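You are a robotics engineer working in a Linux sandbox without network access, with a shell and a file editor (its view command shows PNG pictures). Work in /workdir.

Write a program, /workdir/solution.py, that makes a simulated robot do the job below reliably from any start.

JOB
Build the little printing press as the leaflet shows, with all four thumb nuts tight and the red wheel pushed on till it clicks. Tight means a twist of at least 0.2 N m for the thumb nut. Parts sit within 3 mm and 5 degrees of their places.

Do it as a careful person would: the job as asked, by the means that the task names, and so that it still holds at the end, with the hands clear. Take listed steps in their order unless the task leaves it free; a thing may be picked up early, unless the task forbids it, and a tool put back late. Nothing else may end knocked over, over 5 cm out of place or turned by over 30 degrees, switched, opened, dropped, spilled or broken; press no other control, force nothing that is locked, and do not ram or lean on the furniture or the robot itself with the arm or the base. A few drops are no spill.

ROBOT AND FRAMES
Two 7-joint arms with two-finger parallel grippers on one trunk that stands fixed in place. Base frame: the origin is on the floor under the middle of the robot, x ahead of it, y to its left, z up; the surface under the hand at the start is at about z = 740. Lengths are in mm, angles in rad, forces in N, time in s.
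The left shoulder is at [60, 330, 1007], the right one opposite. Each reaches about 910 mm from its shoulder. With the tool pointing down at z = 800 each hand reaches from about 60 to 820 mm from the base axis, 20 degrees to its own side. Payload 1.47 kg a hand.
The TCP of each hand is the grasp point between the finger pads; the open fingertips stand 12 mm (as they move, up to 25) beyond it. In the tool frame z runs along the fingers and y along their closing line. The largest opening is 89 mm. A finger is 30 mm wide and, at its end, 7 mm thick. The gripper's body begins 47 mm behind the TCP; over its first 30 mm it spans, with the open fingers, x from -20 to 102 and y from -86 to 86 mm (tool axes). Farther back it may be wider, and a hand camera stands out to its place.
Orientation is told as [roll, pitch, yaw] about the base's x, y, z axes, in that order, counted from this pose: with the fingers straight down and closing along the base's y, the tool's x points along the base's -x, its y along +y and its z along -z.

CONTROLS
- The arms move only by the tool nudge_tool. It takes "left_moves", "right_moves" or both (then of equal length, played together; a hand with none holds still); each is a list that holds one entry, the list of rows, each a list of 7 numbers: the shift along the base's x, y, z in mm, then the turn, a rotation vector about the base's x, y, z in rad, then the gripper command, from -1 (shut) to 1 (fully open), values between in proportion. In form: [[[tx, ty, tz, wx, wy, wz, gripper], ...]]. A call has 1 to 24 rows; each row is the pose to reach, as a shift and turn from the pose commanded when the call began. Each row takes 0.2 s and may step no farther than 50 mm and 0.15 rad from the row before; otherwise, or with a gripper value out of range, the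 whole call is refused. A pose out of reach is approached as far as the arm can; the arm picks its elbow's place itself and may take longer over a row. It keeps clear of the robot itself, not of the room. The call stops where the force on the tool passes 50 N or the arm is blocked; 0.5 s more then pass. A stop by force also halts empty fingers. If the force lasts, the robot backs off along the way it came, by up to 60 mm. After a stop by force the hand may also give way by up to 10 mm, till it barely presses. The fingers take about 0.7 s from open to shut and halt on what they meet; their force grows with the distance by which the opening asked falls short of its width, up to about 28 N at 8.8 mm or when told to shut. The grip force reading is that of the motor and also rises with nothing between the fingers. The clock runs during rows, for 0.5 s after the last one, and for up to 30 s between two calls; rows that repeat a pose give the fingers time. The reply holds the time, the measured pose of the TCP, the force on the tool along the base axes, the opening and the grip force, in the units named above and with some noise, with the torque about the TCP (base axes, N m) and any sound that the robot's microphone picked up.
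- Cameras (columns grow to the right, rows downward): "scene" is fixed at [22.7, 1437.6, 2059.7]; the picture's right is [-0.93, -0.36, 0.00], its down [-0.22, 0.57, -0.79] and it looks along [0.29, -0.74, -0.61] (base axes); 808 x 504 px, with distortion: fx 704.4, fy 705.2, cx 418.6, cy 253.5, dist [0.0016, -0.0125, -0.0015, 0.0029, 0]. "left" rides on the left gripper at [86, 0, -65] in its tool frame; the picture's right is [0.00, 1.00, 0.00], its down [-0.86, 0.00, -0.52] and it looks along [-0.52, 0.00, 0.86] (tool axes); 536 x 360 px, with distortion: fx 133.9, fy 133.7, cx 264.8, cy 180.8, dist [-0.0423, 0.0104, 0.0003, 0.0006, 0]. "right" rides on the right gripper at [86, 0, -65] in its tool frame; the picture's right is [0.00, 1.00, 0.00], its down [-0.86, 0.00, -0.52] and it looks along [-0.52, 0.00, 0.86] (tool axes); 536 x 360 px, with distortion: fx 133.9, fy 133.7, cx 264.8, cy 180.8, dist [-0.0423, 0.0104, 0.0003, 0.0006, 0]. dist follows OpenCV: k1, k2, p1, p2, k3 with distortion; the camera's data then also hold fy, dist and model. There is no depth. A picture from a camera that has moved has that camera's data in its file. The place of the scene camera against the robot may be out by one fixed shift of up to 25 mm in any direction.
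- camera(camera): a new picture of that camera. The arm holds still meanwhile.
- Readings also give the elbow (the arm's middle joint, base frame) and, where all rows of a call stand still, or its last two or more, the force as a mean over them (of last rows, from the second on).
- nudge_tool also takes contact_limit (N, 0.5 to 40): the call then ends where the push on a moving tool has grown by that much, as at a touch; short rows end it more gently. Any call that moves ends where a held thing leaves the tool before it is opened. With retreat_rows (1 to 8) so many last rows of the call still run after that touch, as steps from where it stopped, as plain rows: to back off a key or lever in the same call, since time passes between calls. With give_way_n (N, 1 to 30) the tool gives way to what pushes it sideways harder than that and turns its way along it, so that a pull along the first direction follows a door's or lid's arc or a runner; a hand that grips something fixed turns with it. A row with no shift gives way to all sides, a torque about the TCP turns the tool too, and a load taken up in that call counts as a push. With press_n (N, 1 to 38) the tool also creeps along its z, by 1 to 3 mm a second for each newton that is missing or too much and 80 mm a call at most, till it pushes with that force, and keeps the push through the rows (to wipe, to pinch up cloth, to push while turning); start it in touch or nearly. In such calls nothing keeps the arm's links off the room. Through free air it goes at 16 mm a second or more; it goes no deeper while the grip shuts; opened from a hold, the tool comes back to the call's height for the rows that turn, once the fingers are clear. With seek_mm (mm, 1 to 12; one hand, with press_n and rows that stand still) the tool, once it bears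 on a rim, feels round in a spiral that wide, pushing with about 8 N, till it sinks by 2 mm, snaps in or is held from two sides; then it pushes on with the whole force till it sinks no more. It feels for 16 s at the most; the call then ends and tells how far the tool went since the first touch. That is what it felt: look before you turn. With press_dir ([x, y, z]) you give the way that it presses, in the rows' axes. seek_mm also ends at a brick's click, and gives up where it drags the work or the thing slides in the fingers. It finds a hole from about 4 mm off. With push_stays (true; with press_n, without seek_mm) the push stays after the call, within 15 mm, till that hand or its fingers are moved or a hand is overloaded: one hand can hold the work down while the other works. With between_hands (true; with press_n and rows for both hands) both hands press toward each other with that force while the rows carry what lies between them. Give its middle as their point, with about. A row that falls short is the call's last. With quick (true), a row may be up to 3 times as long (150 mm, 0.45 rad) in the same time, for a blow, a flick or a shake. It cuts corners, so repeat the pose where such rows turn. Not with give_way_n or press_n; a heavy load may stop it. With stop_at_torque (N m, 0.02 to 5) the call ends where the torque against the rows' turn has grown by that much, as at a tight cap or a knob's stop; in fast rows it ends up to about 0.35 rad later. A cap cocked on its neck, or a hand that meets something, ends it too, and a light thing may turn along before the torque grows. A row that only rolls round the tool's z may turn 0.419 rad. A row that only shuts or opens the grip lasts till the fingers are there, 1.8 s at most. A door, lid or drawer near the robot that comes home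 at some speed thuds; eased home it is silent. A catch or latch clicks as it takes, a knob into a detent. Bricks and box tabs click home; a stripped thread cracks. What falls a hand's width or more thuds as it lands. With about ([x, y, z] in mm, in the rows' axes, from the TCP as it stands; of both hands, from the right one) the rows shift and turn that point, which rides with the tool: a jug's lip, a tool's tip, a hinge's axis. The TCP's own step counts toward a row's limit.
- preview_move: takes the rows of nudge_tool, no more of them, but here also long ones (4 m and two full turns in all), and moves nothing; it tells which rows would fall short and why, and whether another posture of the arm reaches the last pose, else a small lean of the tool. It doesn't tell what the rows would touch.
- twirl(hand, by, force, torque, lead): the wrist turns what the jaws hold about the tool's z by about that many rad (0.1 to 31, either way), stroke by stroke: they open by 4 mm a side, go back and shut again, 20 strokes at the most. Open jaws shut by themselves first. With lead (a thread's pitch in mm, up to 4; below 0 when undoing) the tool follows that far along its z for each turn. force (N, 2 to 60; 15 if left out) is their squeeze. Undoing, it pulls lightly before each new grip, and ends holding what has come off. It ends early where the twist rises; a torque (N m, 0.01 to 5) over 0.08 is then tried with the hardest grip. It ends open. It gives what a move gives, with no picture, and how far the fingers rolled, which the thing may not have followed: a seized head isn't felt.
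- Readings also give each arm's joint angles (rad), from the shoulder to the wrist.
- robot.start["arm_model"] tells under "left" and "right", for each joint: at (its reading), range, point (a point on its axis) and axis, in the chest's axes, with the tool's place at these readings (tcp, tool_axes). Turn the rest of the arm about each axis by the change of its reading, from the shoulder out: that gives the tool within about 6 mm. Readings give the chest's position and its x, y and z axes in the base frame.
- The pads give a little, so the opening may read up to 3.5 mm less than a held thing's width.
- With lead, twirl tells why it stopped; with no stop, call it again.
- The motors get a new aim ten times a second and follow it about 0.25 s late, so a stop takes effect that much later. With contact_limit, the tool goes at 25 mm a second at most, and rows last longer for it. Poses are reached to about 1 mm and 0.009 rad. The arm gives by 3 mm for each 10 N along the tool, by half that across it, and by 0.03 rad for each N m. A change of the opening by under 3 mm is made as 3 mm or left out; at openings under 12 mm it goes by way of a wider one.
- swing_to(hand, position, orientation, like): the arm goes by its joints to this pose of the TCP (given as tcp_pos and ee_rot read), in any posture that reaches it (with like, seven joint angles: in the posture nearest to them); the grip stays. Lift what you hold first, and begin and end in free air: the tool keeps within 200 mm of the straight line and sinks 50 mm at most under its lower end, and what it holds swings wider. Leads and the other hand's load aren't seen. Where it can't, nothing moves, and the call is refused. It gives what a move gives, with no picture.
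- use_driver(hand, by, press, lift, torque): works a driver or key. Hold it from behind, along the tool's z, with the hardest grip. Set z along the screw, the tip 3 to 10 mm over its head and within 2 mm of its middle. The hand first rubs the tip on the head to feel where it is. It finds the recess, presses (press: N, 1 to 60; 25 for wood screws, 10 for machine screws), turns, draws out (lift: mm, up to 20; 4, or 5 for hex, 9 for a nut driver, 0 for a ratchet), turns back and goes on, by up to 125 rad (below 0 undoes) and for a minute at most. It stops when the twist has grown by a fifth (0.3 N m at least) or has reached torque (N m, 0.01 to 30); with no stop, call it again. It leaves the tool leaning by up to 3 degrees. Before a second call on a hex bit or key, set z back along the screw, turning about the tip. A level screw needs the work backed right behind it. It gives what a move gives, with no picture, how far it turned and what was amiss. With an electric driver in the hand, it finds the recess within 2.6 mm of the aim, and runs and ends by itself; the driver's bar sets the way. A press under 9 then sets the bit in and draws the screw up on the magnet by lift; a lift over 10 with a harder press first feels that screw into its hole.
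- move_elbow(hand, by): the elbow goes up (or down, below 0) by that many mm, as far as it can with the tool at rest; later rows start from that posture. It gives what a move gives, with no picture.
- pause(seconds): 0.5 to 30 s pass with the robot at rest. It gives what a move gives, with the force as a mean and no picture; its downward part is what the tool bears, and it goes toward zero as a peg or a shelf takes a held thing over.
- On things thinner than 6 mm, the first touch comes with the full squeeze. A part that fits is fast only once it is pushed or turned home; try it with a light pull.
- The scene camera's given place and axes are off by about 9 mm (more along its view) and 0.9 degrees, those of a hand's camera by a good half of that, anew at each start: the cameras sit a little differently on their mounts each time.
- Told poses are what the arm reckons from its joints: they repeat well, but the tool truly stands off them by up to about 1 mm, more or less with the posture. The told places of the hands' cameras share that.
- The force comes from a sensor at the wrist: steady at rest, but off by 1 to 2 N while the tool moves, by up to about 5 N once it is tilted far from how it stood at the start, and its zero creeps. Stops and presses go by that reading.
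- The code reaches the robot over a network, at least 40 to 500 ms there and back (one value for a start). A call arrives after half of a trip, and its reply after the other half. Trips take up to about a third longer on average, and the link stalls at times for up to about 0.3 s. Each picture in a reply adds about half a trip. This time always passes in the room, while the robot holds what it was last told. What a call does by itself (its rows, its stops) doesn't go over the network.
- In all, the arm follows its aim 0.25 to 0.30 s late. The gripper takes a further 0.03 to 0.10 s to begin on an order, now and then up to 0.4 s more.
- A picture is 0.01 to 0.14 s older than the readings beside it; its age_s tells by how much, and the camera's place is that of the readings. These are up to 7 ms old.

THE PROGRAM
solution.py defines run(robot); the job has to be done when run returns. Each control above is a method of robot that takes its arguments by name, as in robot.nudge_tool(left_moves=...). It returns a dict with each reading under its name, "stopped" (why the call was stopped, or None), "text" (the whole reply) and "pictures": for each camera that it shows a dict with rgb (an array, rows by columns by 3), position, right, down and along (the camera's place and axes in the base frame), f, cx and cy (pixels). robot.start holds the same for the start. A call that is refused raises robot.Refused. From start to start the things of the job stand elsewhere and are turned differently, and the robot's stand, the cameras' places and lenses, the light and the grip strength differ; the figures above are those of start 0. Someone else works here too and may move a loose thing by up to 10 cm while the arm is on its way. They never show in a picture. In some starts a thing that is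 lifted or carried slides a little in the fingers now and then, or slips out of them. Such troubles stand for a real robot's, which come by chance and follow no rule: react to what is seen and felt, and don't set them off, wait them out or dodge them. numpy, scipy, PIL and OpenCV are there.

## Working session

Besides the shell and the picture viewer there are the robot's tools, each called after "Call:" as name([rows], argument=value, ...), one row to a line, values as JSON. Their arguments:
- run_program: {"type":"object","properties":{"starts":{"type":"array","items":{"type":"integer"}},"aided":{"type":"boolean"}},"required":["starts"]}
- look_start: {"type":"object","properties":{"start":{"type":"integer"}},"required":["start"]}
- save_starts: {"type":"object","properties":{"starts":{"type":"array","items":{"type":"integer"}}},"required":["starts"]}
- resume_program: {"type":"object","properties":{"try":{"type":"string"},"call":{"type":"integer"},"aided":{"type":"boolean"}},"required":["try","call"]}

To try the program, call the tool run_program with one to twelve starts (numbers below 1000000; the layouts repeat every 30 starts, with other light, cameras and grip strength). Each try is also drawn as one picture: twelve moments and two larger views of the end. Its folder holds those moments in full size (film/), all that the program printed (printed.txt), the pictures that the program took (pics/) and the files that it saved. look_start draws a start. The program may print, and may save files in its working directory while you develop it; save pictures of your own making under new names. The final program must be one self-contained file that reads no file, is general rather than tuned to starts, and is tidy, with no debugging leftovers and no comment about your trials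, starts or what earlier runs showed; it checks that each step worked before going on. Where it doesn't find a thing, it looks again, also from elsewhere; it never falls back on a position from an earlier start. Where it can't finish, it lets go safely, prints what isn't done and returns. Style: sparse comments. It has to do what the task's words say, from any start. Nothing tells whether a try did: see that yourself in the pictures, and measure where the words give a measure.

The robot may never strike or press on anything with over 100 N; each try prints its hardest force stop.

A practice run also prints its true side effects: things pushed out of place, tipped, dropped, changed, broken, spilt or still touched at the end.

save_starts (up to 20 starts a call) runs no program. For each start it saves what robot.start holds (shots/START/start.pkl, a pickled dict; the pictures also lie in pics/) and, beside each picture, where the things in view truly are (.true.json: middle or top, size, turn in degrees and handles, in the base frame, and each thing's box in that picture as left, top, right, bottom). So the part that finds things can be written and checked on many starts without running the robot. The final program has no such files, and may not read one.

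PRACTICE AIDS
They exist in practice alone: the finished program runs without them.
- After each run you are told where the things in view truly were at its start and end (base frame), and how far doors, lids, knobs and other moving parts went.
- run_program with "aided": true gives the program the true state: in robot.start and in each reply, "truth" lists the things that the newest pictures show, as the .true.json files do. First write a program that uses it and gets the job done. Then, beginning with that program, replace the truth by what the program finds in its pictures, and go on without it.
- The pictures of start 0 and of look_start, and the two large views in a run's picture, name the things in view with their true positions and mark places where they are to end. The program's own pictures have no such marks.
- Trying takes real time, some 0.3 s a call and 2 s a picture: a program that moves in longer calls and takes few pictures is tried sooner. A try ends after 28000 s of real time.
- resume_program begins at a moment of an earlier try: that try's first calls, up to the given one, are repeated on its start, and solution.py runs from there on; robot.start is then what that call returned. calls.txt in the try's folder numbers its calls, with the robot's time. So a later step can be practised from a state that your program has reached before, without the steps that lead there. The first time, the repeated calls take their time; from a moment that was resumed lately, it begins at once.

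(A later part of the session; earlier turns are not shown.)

View /workdir/pics/a.png

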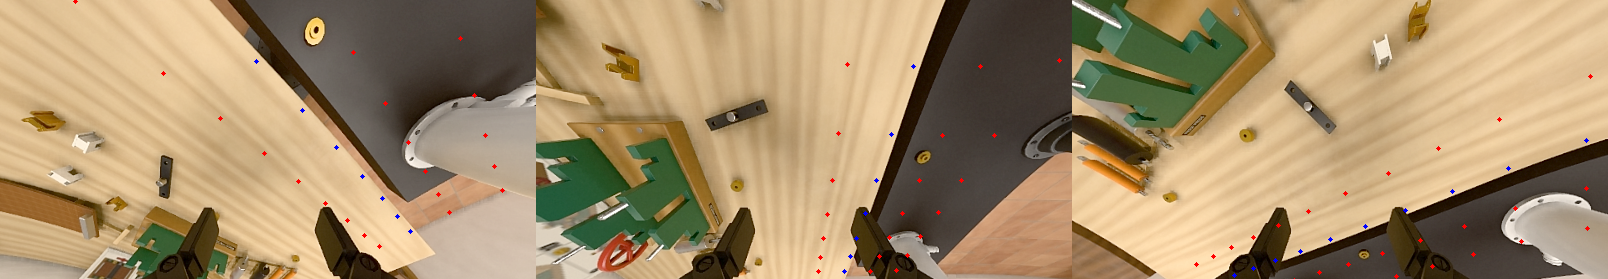

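```bash
cd /workdir/dev; ls; wc -l src/*.py; ls /workdir | head -50
```

```text
b1.py
b2.py
base.py
build.py
bundle.py
cal.pkl
cal2_0.pkl
cal2_1.pkl
col.pkl
dv.py
e1.py
ed.py
feat.pkl
find0.pkl
find1.pkl
fitdev.py
frame0.pkl
frames_coarse.pkl
geo.py
lab0.pkl
lab1.pkl
labs
m_frame.py
m_frames.py
m_grip.py
m_parts.py
m_wheel.py
mont.py
o0.txt
o1.txt
shots.py
sim.py
src
src_old1
src_old2
src_old3
src_old4
src_old5
src_old6
state_239.pkl
sub.py
summ.py
t1.py
t2.py
t3.py
t4.py
t5.py
t_1.py
t_10.py
t_11.py
t_17.py
t_2.py
t_3.py
t_4.py
t_5.py
t_6.py
t_7.py
t_8.py
t_9.py
t_a.py
t_cal.py
t_cal2.py
t_chain.py
t_clear.py
t_col.py
t_d.py
t_dbg.py
t_drop.py
t_feas.py
t_feas2.py
t_feat.py
t_feat2.py
t_find.py
t_find2.py
t_fl.py
t_fr.py
t_g.py
t_hid.py
t_ik.py
t_l.py
t_lab.py
t_lab2.py
t_lay.py
t_leaf.py
t_leaf2.py
t_leaf3.py
t_leaf4.py
t_leaf5.py
t_leaf6.py
t_map.py
t_mark.py
t_model.py
t_n2.py
t_near.py
t_p.py
t_plan.py
t_plot.py
t_r.py
t_rest.py
t_rk.py
t_s.py
t_sl.py
t_sl2.py
t_sup.py
t_v.py
t_w.py
t_why.py
t_x.py
t_y.py
t_z.py
train.py
train2.py
truthworld.py
u1.py
u2.py
u3.py
v1.py
v2.py
v3.py
x1.py
x2.py
x3.py
x4.py
x5.py
x6.py
x_drop.py
x_prec.py
x_survey.py
x_survey2.py
xlib.py
xlog.py
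xres.py
    82 src/a_math.py
    86 src/b_solid.py
   189 src/c_parts.py
   238 src/d_arm.py
    28 src/e0_colours.py
   211 src/e_eye.py
   198 src/f_find.py
   152 src/g_plan.py
   202 src/h_rig.py
   670 src/i_job.py
  2056 total
dev
pics
runs
shots
solution.py
start0
```

```bash
cd /workdir/dev; python summ.py 037 | grep -v truth-est | cut -c1-170 | awk '/^==/{n=0} n++<16'
```

```text
== 037_start1084  600   1655 end; cpu 54
  164 centre_bed: bed [  0.    0.7   0.    0.2  -0.1 180. ] 
  199 mount white bearing 0: !! Trouble the white bearing was missed
  210 mount white bearing 0: near [ 370. -119.] ['white bearing@[ 401. -167.  753.] lie0 '] missing []
  446 mount thumb nut 2: examine 0.05 [ 0.  -0.4  0.   0.  -0.   0. ] 
  500 mount thumb nut 3: examine 0.05 [ 0.2 -0.5 -0.2  0.  -0.   0. ] 
  593 push_home wheel: snap
  597 centre_bed: bed [  0.    0.3   0.    0.2  -0.1 180. ] 
  tighten calls [44, 43, 37, 48]
== 037_start1093  568   1605 end; cpu 58
  143 centre_bed: gauge [-0.6  3.8 -0.4] 0.64 2.7 
  156 centre_bed: bed [  0.6   0.2   0.    0.3  -0.1 180. ] 
  563 push_home wheel: snap
  567 centre_bed: bed [  0.6   0.4   0.    0.3  -0.1 180. ] 
  tighten calls [42, 43, 41, 41]
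== 037_start1095  736   1964 end; cpu 65
  54 mount bronze bearing 1: examine 0.04 [-0.1 -0.4 -0.  -0.  -0.  -0. ] 
  82 mount drive roller 0: !! Trouble the drive roller slipped
  89 mount drive roller 0: near [661. 147.] ['top roller@[635. 219. 768.] lie0 ', 'drive roller@[661. 148. 766.] lie0 '] missing []
  183 centre_bed: bed [ -1.2   0.1   0.    0.1  -0.  180. ] 
  281 mount bridge 0: load 0.23 [-0.9 -0.9  0.1 -0.  -0.6 -0.1] 
  284 mount bridge 0: !! Trouble the bridge slipped
  284 mount bridge 0: put_back right
  287 mount bridge 0: load 0.51 [ 0.7  0.5  5.8 -0.2  0.   0.7] 
  300 mount bridge 0: load 0.28 [-0.1 -0.5  0.3 -0.   0.   0. ] 
  452 mount thumb nut 2: examine 0.11 [ 0.3 -0.2  0.2  0.  -0.   0. ] 
  604 mount thumb nut 3: make_room thumb nut@[890. 144. 747.]
  623 mount thumb nut 3: !! Trouble the thumb nut is not where it was
  632 mount thumb nut 3: near [890. 144.] ['thumb nut@[890. 143. 747.] lie0 '] missing []
  731 push_home wheel: snap
  735 centre_bed: bed [ -1.2  -0.2   0.    0.1  -0.  180. ] 
== 037_start1096  652   1668 end; cpu 75
  25 : make_room thumb nut@[791. 120. 747.]
  25 : rake thumb nut@[791. 120. 747.]
  29 : !! Trouble there is no free way
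  29 : make_room thumb nut@[791. 120. 747.]
  29 : rake thumb nut@[791. 120. 747.]
  47 : examine 0.4 [ 4.9 -1.7  0.1 -0.   0.  -0.4] 
  47 : put_back left
  69 : .. nudge_tool stop= stopped in row 14 (left hand): the held thing left the tool; the commanded pose is now the measured one heard= thud  [('left', arr
  69 : !! Trouble the thumb nut slipped
  78 : near [369.  40.] [] missing ['thumb nut']
  174 mount bed 0: !! Trouble the bed slipped
  181 mount bed 0: near [ 736. -225.] ['bed@[ 736. -221.  763.] lie6 '] missing ['thumb nut']
  205 centre_bed: bed [  0.    0.5   0.    0.3   0.1 180. ] 
  212 mount top roller 0: !! Trouble the top roller slipped
  219 mount top roller 0: near [645. 363.] ['top roller@[645. 362. 768.] lie0 '] missing ['thumb nut']
== 037_start1098  709   1932 end; cpu 82
  44 : make_room thumb nut@[769.  67. 748.]
  44 : make_room thumb nut@[769.  -3. 748.]
  44 : rake thumb nut@[769.  67. 748.]
  60 : examine 0.4 [ 3.9  3.5  0.  -0.  -0.   1.3] 
  60 : put_back left
  71 : examine 0.09 [-0.5  0.4  0.2 -0.  -0.   0. ] 
  82 : make_room thumb nut@[769.  -3. 748.]
  82 : rake thumb nut@[769.  -3. 748.]
  99 : examine 0.21 [15.5  2.6 -0.  -0.   0.   2.1] 
  99 : put_back left
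  113 : examine 0.41 [-7.6 -0.2  0.   0.  -0.   2. ] 
  113 : !! Trouble the thumb nut lies otherwise
  131 : 5 stops
  244 centre_bed: bed [  0.  -0.   0.   0.   0. 180.] 
  703 push_home wheel: snap
== 037_start1099  667   1849 end; cpu 56
  140 centre_bed: bed [  0.    0.1   0.    0.1  -0.3 180. ] 
  151 mount top roller 0: load 0.33 [ 0.2  0.  -0.2 -0.   0.4 -0. ] 
  157 mount top roller 0: gauge [ 1.2  0.3 -3.8] 0.39 1.6 
  175 mount white bearing 0: !! Trouble the white bearing was missed
  182 mount white bearing 0: near [ 550. -487.] ['bridge@[ 511. -377.  752.] lie0 ', 'white bearing@[ 644. -495.  753.] lie0 '] missing []
  301 mount thumb nut 0: !! Trouble the thumb nut slipped
  310 mount thumb nut 0: near [777. 316.] ['thumb nut@[777. 317. 748.] lie0 '] missing []
  621 mount wheel 0: examine 0.1 [-0.5 -0.8 -0.4 -0.  -0.   1.9] 
  662 push_home wheel: snap
  663 push_home wheel: .. nudge_tool stop= stopped in row 19 (left hand): the held thing left the tool; the commanded pose is now the measured one heard= None  [('left', 
  666 centre_bed: bed [  0.   -0.1   0.    0.1  -0.3 180. ] 
  tighten calls [86, 56, 41, 51]
== 037_start1100  577   1618 end; cpu 54
  31 mount bronze bearing 0: !! Trouble the bronze bearing is not where it was
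  38 mount bronze bearing 0: near [ 467. -221.] ['white bearing@[ 516. -169.  753.] lie0 ', 'bronze bearing@[ 453. -283.  750.] lie0 '] missing []
  154 centre_bed: bed [  0.    1.4   0.    0.    0.  180. ] 
  165 mount top roller 0: load 0.33 [-0.4 -0.1 -0.2 -0.  -0.5 -0. ] 
  171 mount top roller 0: gauge [-0.2  0.1 -3.2] 0.44 1.9 
  572 push_home wheel: snap
  576 centre_bed: bed [  0.    0.9   0.    0.    0.  180. ] 
  tighten calls [44, 45, 39, 53]
== 037_start1101  539   1602 end; cpu 50
  140 centre_bed: bed [  0.   -0.    0.    0.1   0.  180. ] 
  157 mount top roller 0: gauge [-0.3  0.1 -3.1] 0.45 2.5 
  534 push_home wheel: snap
  538 centre_bed: bed [  0.   -0.4   0.    0.1   0.  180. ] 
  tighten calls [48, 39, 36, 41]
== 037_start1103  360    856 mount thumb nut 1
  159 centre_bed: bed [  0.3  -0.1   0.    0.3  -0.  180. ] 
  352 mount thumb nut 1: .. nudge_tool stop= stopped in row 22 (right hand): the held thing left the tool; the commanded pose is now the measured one heard= thud  [('righ
  352 mount thumb nut 1: !! Trouble the thumb nut slipped
  360 mount thumb nut 1: near [565.  -1.] ['thumb nut@[ 557. -117.  747.] lie0 '] missing []
  tighten calls [39]
== 037_start1104  788   2134 end; cpu 55
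  122 mount bed 0: !! Trouble the bed lies otherwise
  129 mount bed 0: load 0.37 [ 1.7  1.4  5.4 -2.4  1.1  1. ] 
  146 mount bed 0: load 0.31 [ 0.3  0.4  0.6 -0.4  0.3  0.2] 
  166 mount bed 0: load 0.25 [ 0.2  0.5  0.  -0.5 -0.3  0.3] 
  190 mount bed 0: !! Trouble the bed does not go in
  190 mount bed 0: put_back right
  193 mount bed 0: load 0.44 [-10.1  -0.9   9.2   1.4  -0.1  -1.2] 
  197 mount bed 0: 18 stops
  200 mount bed 0: !! Trouble the bed lies otherwise
  235 centre_bed: bed [ -0.1  -0.5   0.    0.6   0.2 180. ] 
  246 mount top roller 0: load 0.3 [-0.3 -0.1  0.2 -0.  -0.5 -0. ] 
  290 push_home white bearing: !! Trouble the white bearing does not go home
  302 push_home white bearing: !! Trouble the white bearing does not go home
  317 push_home white bearing: !! Trouble the white bearing does not go home
  332 push_home white bearing: !! Trouble the white bearing does not go home
== 037_start1106  568   1732 end; cpu 55
  34 : !! Trouble the bronze bearing was missed
  42 : near [ 826. -192.] ['bronze bearing@[ 838. -275.  750.] lie0 '] missing []
  145 mount bed 0: load 0.46 [ 1.6  0.3  3.2 -0.8  2.1  0.4] 
  176 centre_bed: bed [  0.    1.1   0.   -0.    0.  180. ] 
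  211 mount white bearing 0: load 0.73 [-0.6 -0.2  3.9  0.   0.2 -0.2] 
  251 mount white bearing 1: load 0.69 [ 0.1  0.3  3.1  0.2 -0.1 -0. ] 
  561 push_home wheel: snap
  567 centre_bed: bed [  0.   -0.2   0.   -0.    0.  180. ] 
  tighten calls [41, 38, 42, 38]
== 037_start1107  590   1697 end; cpu 63
  155 centre_bed: bed [  0.    0.4   0.   -0.1  -0.1 180. ] 
  523 mount wheel 0: !! Trouble the wheel was missed
  530 mount wheel 0: near [766.  11.] ['wheel@[765.  11. 797.] lie0 '] missing []
  538 mount wheel 0: !! Trouble the wheel was missed
  545 mount wheel 0: near [766.  11.] ['wheel@[765.  12. 797.] lie0 '] missing []
  585 push_home wheel: snap
  589 centre_bed: bed [  0.    0.8   0.   -0.1  -0.1 180. ] 
  tighten calls [40, 44, 37, 42]
```

```bash
cd /workdir/dev; cat src/a_math.py src/b_solid.py src/c_parts.py
```

```text
"""Builds the proof press: bearings, rollers, bed, bridges, thumb nuts and hand wheel."""
import copy
import functools
import itertools

import cv2
import numpy as np
from scipy.spatial.transform import Rotation

EX, EY, EZ = np.eye(3)
DOWN = np.diag([-1.0, 1.0, -1.0])
TABLE = 740.0
HANDS = ("left", "right")
OPEN = 88.8
REACH = 643.0
HOVER = 55.0
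PITCH = 1.0
STEP = 2 * np.pi / 45
CAMERA = (86, 0, -65)
PINE = (0.2, -0.36)


def vec(*a):
    return np.array(a, float)


def unit(v):
    return v / np.maximum(np.linalg.norm(v, axis=-1, keepdims=True), 1e-12)


def rot(v):
    return cv2.Rodrigues(np.asarray(v, float))[0]


def rotvec(R):
    return Rotation.from_matrix(R).as_rotvec()


def wrap(a, period=2 * np.pi):
    return (a + period / 2) % period - period / 2


def pose(p=(0, 0, 0), R=np.eye(3)):
    T = np.eye(4)
    T[:3, :3], T[:3, 3] = R, p
    return T


def flat(x, y, z, yaw=0.0):
    return pose((x, y, z), rot(EZ * yaw))


def inv(T):
    return pose(-T[:3, :3].T @ T[:3, 3], T[:3, :3].T)


def apply(T, P):
    return np.asarray(P, float) @ T[:3, :3].T + T[:3, 3]


def twist(d):
    return pose(d[:3], rot(d[3:]))


def shifted(T, d):
    return T + pose(d) - np.eye(4)


def nudged(T, d, about):
    """T shifted by d[:3] and turned by d[3:] about one of its points, in the base's axes."""
    R = rot(d[3:]) @ T[:3, :3]
    return pose(apply(T, about) + d[:3] - R @ about, R)


def heading(T):
    return float(np.arctan2(T[1, 0], T[0, 0]))


def apart(A, B):
    return float(np.linalg.norm(A[:3, 3] - B[:3, 3])), float(np.linalg.norm(rotvec(A[:3, :3] @ B[:3, :3].T)))


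# ---------------------------------------------------------------- shapes

def prism(outline, axis, lo, hi, stuff):
    """A convex outline in the two other axes, drawn out along `axis`."""
    outline = np.array(outline, float)
    return np.array([np.insert(outline, axis, v, axis=1) for v in (lo, hi)]), stuff


def box(x, y, z, stuff):
    return prism([(x[0], y[0]), (x[1], y[0]), (x[1], y[1]), (x[0], y[1])], 2, *z, stuff)


def rod(radius, axis, lo, hi, stuff, at=(0, 0), sides=24):
    a = np.arange(sides) * 2 * np.pi / sides
    return prism(np.c_[np.cos(a), np.sin(a)] * radius + at, axis, lo, hi, stuff)


class Solid:
    """A union of convex pieces, with sample points along their edges."""

    def __init__(self, pieces, step=2.0):
        self.pieces = pieces
        self.stuff = np.array([stuff for _, stuff in pieces] + [""])
        self.corners = np.concatenate([rings.reshape(-1, 3) for rings, _ in pieces])
        self.low, self.high = self.corners.min(0), self.corners.max(0)
        self.middle = (self.low + self.high) / 2
        self.radius = np.linalg.norm(self.corners - self.middle, axis=1).max()
        normals, levels, edges, self.first, corner, face = [], [], [], [], 0, 0
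        for (a, b), _ in pieces:
            n, i = len(a), np.arange(len(a))
            j = np.roll(i, -1)
            N = unit(np.vstack([np.cross(a[j] - a, b - a), np.cross(a[1] - a[0], a[2] - a[0]),
                                np.cross(b[1] - b[0], b[2] - b[0])]))
            on = np.vstack([a, a[0], b[0]])
            N *= np.sign(np.sum(N * (on - (a.mean(0) + b.mean(0)) / 2), 1))[:, None]
            normals.append(N)
            levels.append(np.sum(N * on, 1))
            edges.append(np.vstack([np.c_[i, j, i, 0 * i + n], np.c_[i + n, j + n, i, 0 * i + n + 1],
                                    np.c_[j, j + n, i, j]]) + (corner, corner, face, face))
            self.first.append(face)
            corner, face = corner + 2 * n, face + n + 2
        self.normals, self.levels, edges = np.vstack(normals), np.concatenate(levels), np.vstack(edges)
        count = np.linalg.norm(self.corners[edges[:, 0]] - self.corners[edges[:, 1]], axis=1) // step + 1
        share = np.concatenate([(np.arange(c) + 0.5) / c for c in count])[:, None]
        edges = np.repeat(edges, count.astype(int), 0)
        a, b = self.corners[edges[:, 0]], self.corners[edges[:, 1]]
        points = a + (b - a) * share
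        bare = self.distances(points) > -0.05
        self.points, self.tangents, self.flanks = points[bare], unit(b - a)[bare], self.normals[edges[bare, 2:]]
        self.probes = np.vstack([self.corners, self.points[::2]])

    def cast(self, origin, rays):
        """Range, piece and face normal at the first hit of each ray."""
        slope = (rays @ self.normals.T).astype(np.float32)
        slope[np.abs(slope) < 1e-7] = 1e-7
        t = (self.levels - self.normals @ origin).astype(np.float32) / slope
        entering = np.where(slope < 0, t, -np.inf)
        near = np.maximum.reduceat(entering, self.first, axis=1)
        far = np.minimum.reduceat(np.where(slope > 0, t, np.inf), self.first, axis=1)
        near[(near >= far) | (near <= 0)] = np.inf
        piece, reach = near.argmin(1), near.min(1)
        face = (entering == reach[:, None]).argmax(1)
        return reach, np.where(np.isfinite(reach), piece, -1), self.normals[face]

    def distances(self, P):
        """A lower bound of each point's distance, negative inside."""
        return np.maximum.reduceat(P @ self.normals.T - self.levels, self.first, axis=1).min(1)

    def distance(self, P, cap):
        return self.distances(P[np.all((P > self.low - cap) & (P < self.high + cap), 1)]).min(initial=cap)


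def clearance(movers, obstacles, cap, floor=TABLE):
    """The least distance, up to `cap`, between two lists of (solid, pose)."""
    least = cap
    for A, TA in movers:
        lowest = apply(TA, A.corners)[:, 2].min()
        least = min(least, lowest - floor)
        for B, TB in obstacles:
            if np.linalg.norm(apply(TA, A.middle) - apply(TB, B.middle)) < A.radius + B.radius + cap \
                    and lowest < apply(TB, B.corners)[:, 2].max() + cap:
                M = inv(TB) @ TA
                least = min(least, B.distance(apply(M, A.probes), cap), A.distance(apply(inv(M), B.probes), cap))
    return least




# ---------------------------------------------------------------- the gripper and the kit

def fingertip(gap):
    return np.sqrt(55 ** 2 - (gap / 2 - 9) ** 2) - 29.9


@functools.lru_cache(None)
def gripper(gap):
    g, t = gap / 2, fingertip(gap)
    pieces = [prism([(-20, -47), (30, -47), (38, -90), (38, -170), (-38, -170), (-38, -104)], 1, -50, 50, "hand"),
              box((-55, -30), (-18, 18), (-113, -79), "hand"),
              rod(48, 2, -280, -165, "hand", sides=8)]
    swing = np.arcsin((g - 9) / 55)
    joint, elbow = (vec(35 + r * np.sin(swing + a), r * np.cos(swing + a) - 89) for r, a in ((55, 0), (50, 0.42)))
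    links = [(g + 5, t - 44), joint + (1, 7), elbow + (3, 7), elbow + (7.5, 1), elbow + (7, -5), (45, -100), (14, -76)]
    links = cv2.convexHull(np.float32(links))[:, 0]
    finger = np.array([(g, t), (g + 7, t), (g + 17, t - 30), (g + 18, t - 44), (g, t - 44)])
    for s in (-1, 1):
        pieces += [prism(finger * (s, 1), 0, -15.3, 15.3, "hand"), prism(links * (s, 1), 0, -15, 15, "hand"),
                   box((-7, 7), (s * g, s * (g + 13.5)), (t - 30, t - 6.6), "hand")]
    camera = [box((76, 110), (-16, 16), (-98, -55), "hand"),
              prism([(30, -110), (80, -78), (92, -95), (30, -130)], 1, -14, 14, "hand")]
    return Solid(pieces + camera, 4.0), Solid(pieces[:1] + pieces[3:], 50.0)


def frame_pieces():
    half = [[(10.4, 50), (54, 50), (54, 128), (13.4, 128), (10.4, 123)],
            [(53, 50), (75.6, 50), (75.6, 84), (72.6, 88), (53, 88)],
            [(74, 50), (86, 50), (86, 69), (74, 69)],
            [(84.4, 50), (104, 50), (104, 88), (87.4, 88), (84.4, 84)]]
    pieces = [box((-72, 72), (-125, 125), (0, 39), "wood")]
    for x in (-60, 60):
        pieces.append(box((x - 6, x + 6), (-104, 104), (38, 51), "green"))
        for s in (-1, 1):
            pieces += [prism(np.array(o) * (s, 1), 0, x - 6, x + 6, "green") for o in half]
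            pieces.append(rod(3, 2, 127, 151, "steel", (x, s * 42), 12))
    return pieces


def bearing_pieces(floor, leg, stuff):
    """An H in plan; `leg` is the outline of one side of its U, without the flanges' outer edge."""
    half, top = leg[0][0], leg[-1][1]
    pieces = [box((-9.4, 9.4), (-half, half), floor, stuff)]
    for s in (-1, 1):
        pieces.append(prism(np.array(leg + [(10, top), (10, 0)]) * (s, 1), 0, -6.4, 6.4, stuff))
        for x in ((-9.4, -6.4), (6.4, 9.4)):
            pieces.append(prism(np.array(leg + [(15, top), (15, 0)]) * (s, 1), 0, *x, stuff))
    return pieces


def roller_pieces(radius, length, stuff, thick, end=-70.5):
    return [rod(thick, 0, end, 70.5, "steel", sides=12), rod(radius, 0, -length, length, stuff, sides=32)]


def wheel_pieces():
    a = np.arange(31) * np.pi / 15
    u = np.c_[np.cos(a), np.sin(a)]
    pieces = [rod(11.5, 0, -9, 11.5, "red"), rod(9.3, 0, -11, -8, "cap", sides=16)]
    return pieces + [prism([p * 43, p * 52, q * 52, q * 43], 0, -5.6, 5.6, "red") for p, q in zip(u, u[1:])]


FRAME = Solid(frame_pieces())
LEAFLET = Solid([prism([(-6, 0), (190, 0), (190, 340), (86, 340)], 1, -235, 235, "paper")], 12.0)
STORES = Solid([box((255, 445), (-720, -460), (0, 120), "tins"), box((185, 345), (440, 620), (0, 20), "paper")], 12.0)
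RACK = Solid([box((-41, 41), (-45, 45), (0, 11), "wood")], 5.0)
BED_REST = Solid([box((-66, 66), (-50, 50), (0, 16), "wood")], 5.0)
WHEEL_REST = Solid([box((-23, 23), (-46, 46), (0, 30), "wood")], 5.0)


ALL_ROUND = range(-180, 180, 5)
ROUGH = 2.0


class Kind:
    """How a sort of part looks, lies, may be pinched and goes into the frame.

    It comes to its seat against `way`, from `rise` off; it may be let go up to `drop` before it gets there,
    and is then still `short` of home. `play` holds the one or two axes along which it may have to be felt in.
    The closing fingers may swing it into one of its `slants`."""

    def __init__(self, name, pieces, stuff, seats, rise, play, pinches, spin=None, flips=True, way=EZ, drop=2, short=0,
                 rest=None, shelf=0, tips=(), knob=None, slants=()):
        self.name, self.solid, self.stuff, self.seats, self.rise = name, Solid(pieces), stuff, seats, rise
        self.spin, self.flips, self.way, self.drop, self.short, self.knob = spin, flips, way, drop, short, knob
        self.rest, self.shelf, self.lies = rest, shelf, np.array([rot(np.radians(tip)) for tip in [(0, 0, 0), *tips]])
        self.width = min((self.solid.high - self.solid.low)[:2])
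        spins = [np.eye(3)] if spin is None else [rot(spin * a) for a in np.radians(range(0, 360, 6))]
        self.turns = np.array([pose(R=rot(EZ * a) @ R) for a in (0, np.pi)[:1 + flips] for R in spins])
        self.slanted = np.array([turn @ slant for slant in (np.eye(4), *slants) for turn in self.turns])
        if len(play) == 1:
            self.rub = np.interp(np.arange(20), (0, 5, 15, 19), (0, 1, -1, 0))[:, None] * play[0]
        else:
            share = np.sqrt(np.arange(44) / 43)[:, None]
            self.rub = share * (np.cos(19 * share) * play[0] + np.sin(19 * share) * play[1])
        self.holds, self.widths, self.penalties = map(np.array, zip(*itertools.chain(*pinches)))

    @functools.lru_cache(None)
    def fits(self, g):
        """Whether the part clears the hand in this grasp, but for the pads."""
        G, hand = self.holds[g], gripper(round(self.widths[g] + 4))[0]
        return min(hand.distance(apply(inv(G), self.solid.probes), 1), self.solid.distance(apply(G, hand.probes), 1)) > 0.1

    def lying(self, R, shelf=0):
        return pose(vec(0, 0, TABLE + shelf - (self.solid.corners @ R[2]).min()) - R @ self.solid.middle * (1, 1, 0), R)

    def like(self, T, other):
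        """Of the poses that look the same as T, the nearest to the other."""
        return max(T @ self.turns, key=lambda M: np.sum(M[:3, :3] * other[:3, :3]))

    def toppled(self, T):
        """T turned the shortest way into one in which the part can lie."""
        ups = (self.lies @ self.turns[:, None, :3, :3])[..., 2, :].reshape(-1, 3)
        up = T[:3, :3] @ ups[(ups @ T[2, :3]).argmax()]
        return nudged(T, np.r_[0, 0, 0, unit(np.cross(up, EZ)) * np.arccos(min(up[2], 1))], self.solid.middle)


def pinch(centre, close, width, sinks, angles=range(-60, 61, 5), aside=0, corners=(), penalty=0):
    """Grasps that close on a part along `close`, lean about that line and sink past `centre`.

    Leaning fingers may also stand aside by one of `corners`, so that their low corner is at the part."""
    for angle, (rank, sink), corner in itertools.product(np.radians(angles), enumerate(sinks), (0, *corners)):
        z = rot(close * angle) @ (EX if close[2] else -EZ)
        x = np.cross(close, z)
        if not corner or 0.1 < abs(x[2]) < 0.85:
            tcp = centre + (aside - corner * np.sign(x[2] * z[2])) * x + (sink - fingertip(width)) * z
            for sign in (1, -1):
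                yield pose(tcp, np.c_[sign * x, sign * close, z]), width, penalty + 0.05 * rank + 0.03 * corner


def level(degrees):
    return rot(EZ * np.radians(degrees)) @ EX


def bearing_pinches(z):
    return [pinch((0, 0, z), EX, 18.7, (4, 2, 0, -2, -4), ALL_ROUND),
            pinch((0, 0, z), EY, 30, (6, 4, 1), ALL_ROUND, corners=[9], penalty=0.5)] \
        + [pinch((0, 0, z), level(a), 34.5, (4, 1), corners=[5], penalty=ROUGH) for a in (44, 58, 72, 108, 122, 136)]


def roller(name, radius, pieces, stuff, seats, rise, flips=True, more=()):
    pinches = [pinch((0, 0, 0), EY, 2 * radius, (0.3 * radius + 0.8, 0.25 * radius), corners=[8]), *more]
    return Kind(name, pieces, stuff, seats, rise, [EX], pinches, EX, flips, rest=RACK, shelf=8)


TIPPED = [(0, 90, 0), (90, 0, 0), (180, 0, 0)]
BRONZE = Kind("bronze bearing", bearing_pieces((0, 7.7), [(5.1, 0), (5.1, 16.3), (8.2, 20)], "bronze"), "bronze",
              [(60, 0, 51), (-60, 0, 51)], 83, [EX], bearing_pinches(10), drop=66, tips=TIPPED)
DRIVE = roller("drive roller", 18, roller_pieces(18, 49.5, "steel", 5, -99) + [rod(9, 0, -79, -73, "steel", sides=12)],
               "steel", [(0, 0, 64)], 86, flips=False)
GUIDE = roller("guide roller", 9, roller_pieces(9, 52.3, "orange", 4), "orange", [(0, 80, 73), (0, -80, 73)], 28,
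               more=[pinch((44, 0, 0), EY, 18, (7, 4), range(30, 61, 5), corners=[10], penalty=2 * ROUGH)])
BED = Kind("bed", [box((-53, 53), (-110, 110), (0, 6), "brown")]
           + [box((-40, 40), (y - 5.7, y + 5.7), (6, 22), "steel") for y in (-104, 104)], "brown",
           [(0, 0, 82)], 78, [EX], [pinch((0, 104, 14), EY, 12, (5.5, 3.5, 1.5, -1))], rest=BED_REST, shelf=16,
           slants=[nudged(np.eye(4), vec(0, 0, 0, -a, 0, 0), vec(0, 104, 14)) for a in (0.13, 0.26)])
TOP = roller("top roller", 20, roller_pieces(20, 49.5, "rubber", 4.6), "rubber", [(0, 0, 108)], 45)
WHITE = Kind("white bearing", bearing_pieces((13.2, 26), [(5.6, 0), (5.6, 26)], "white"), "white",
             [(60, 0, 100), (-60, 0, 100)], 34, [EX], bearing_pinches(18), drop=22, tips=TIPPED, knob=(0, 0, 26))
BRIDGE = Kind("bridge", [box((-10, 10), (-54, 54), (0, 8), "black"), rod(6.6, 2, 7, 25.7, "steel", sides=16)]
              + [rod(4.1, 2, 7, 8.02, "hole", (0, y), 12) for y in (-42, 42)], "black",
              [(60, 0, 128), (-60, 0, 128)], 29, [EX, EY],
              [pinch((0, 0, 4), EX, 20, (1, 0, -1), ALL_ROUND, corners=[10]), pinch((0, 0, 17), EY, 13.4, (6, 3), penalty=0.7),
               pinch((0, 0, 20), EY, 13.4, (3, 1.5, 0), corners=[-3, -5], penalty=ROUGH),
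               pinch((0, 26, 4), EZ, 8, (8, 5), ALL_ROUND, penalty=2 * ROUGH)]
              + [pinch((0, 0, 17), level(a), 13.4, (5, 2), corners=[8], penalty=ROUGH) for a in range(0, 180, 15)],
              drop=8, tips=[(0, 90, 0), (0, 101, 0), (159, 0, 0)])
NUT = Kind("thumb nut", [rod(12.3, 2, 5, 15, "yellow"), rod(7.5, 2, 0, 6, "yellow"), rod(3.1, 2, -0.02, 15.02, "hole", sides=12)],
           "yellow", [(x, y, 136) for x in (60, -60) for y in (42, -42)], 15, [EX, EY],
           [pinch((0, 0, 10), EY, 24.8, (7, 5, 3, 1), ALL_ROUND, corners=[8, 13])], EZ, False, short=6, tips=[(0, 44, 0), (0, 90, 0), (180, 0, 0)])
WHEEL = Kind("wheel", wheel_pieces(), "red", [(-90, 0, 64)], 24, [EY, EZ],
             [pinch((-4, 0, -0.7), EY, 22.6, (0,), range(-80, -24, 5), 15),
              pinch((-4, 0, -0.7), EY, 22.6, (0,), range(-20, -9, 5), 15, penalty=0.6),
              pinch((4, 0, -0.7), EY, 22.6, (0,), range(25, 81, 5), -15, penalty=ROUGH),
              pinch((0, 0, 47.5), EX, 11.2, (7, 4), range(-20, 21, 5), penalty=0.5)], EX, False, -EX, drop=8, short=3,
             rest=WHEEL_REST, shelf=6, tips=[(0, a, 0) for a in (90, -90, 66, -66)], knob=(-5.6, 0, 0))
KINDS = (BRONZE, DRIVE, GUIDE, BED, TOP, WHITE, BRIDGE, NUT, WHEEL)
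BOLD_FIRST = (WHEEL, BED, TOP, GUIDE, DRIVE, BRIDGE, WHITE, NUT, BRONZE)


class Thing:
    def __init__(self, kind, T):
        self.kind, self.solid, self.T = kind, kind.solid, T
        self.seat = self.hold = self.width = self.origin = None

    @property
    def middle(self):
        return apply(self.T, self.solid.middle)
```

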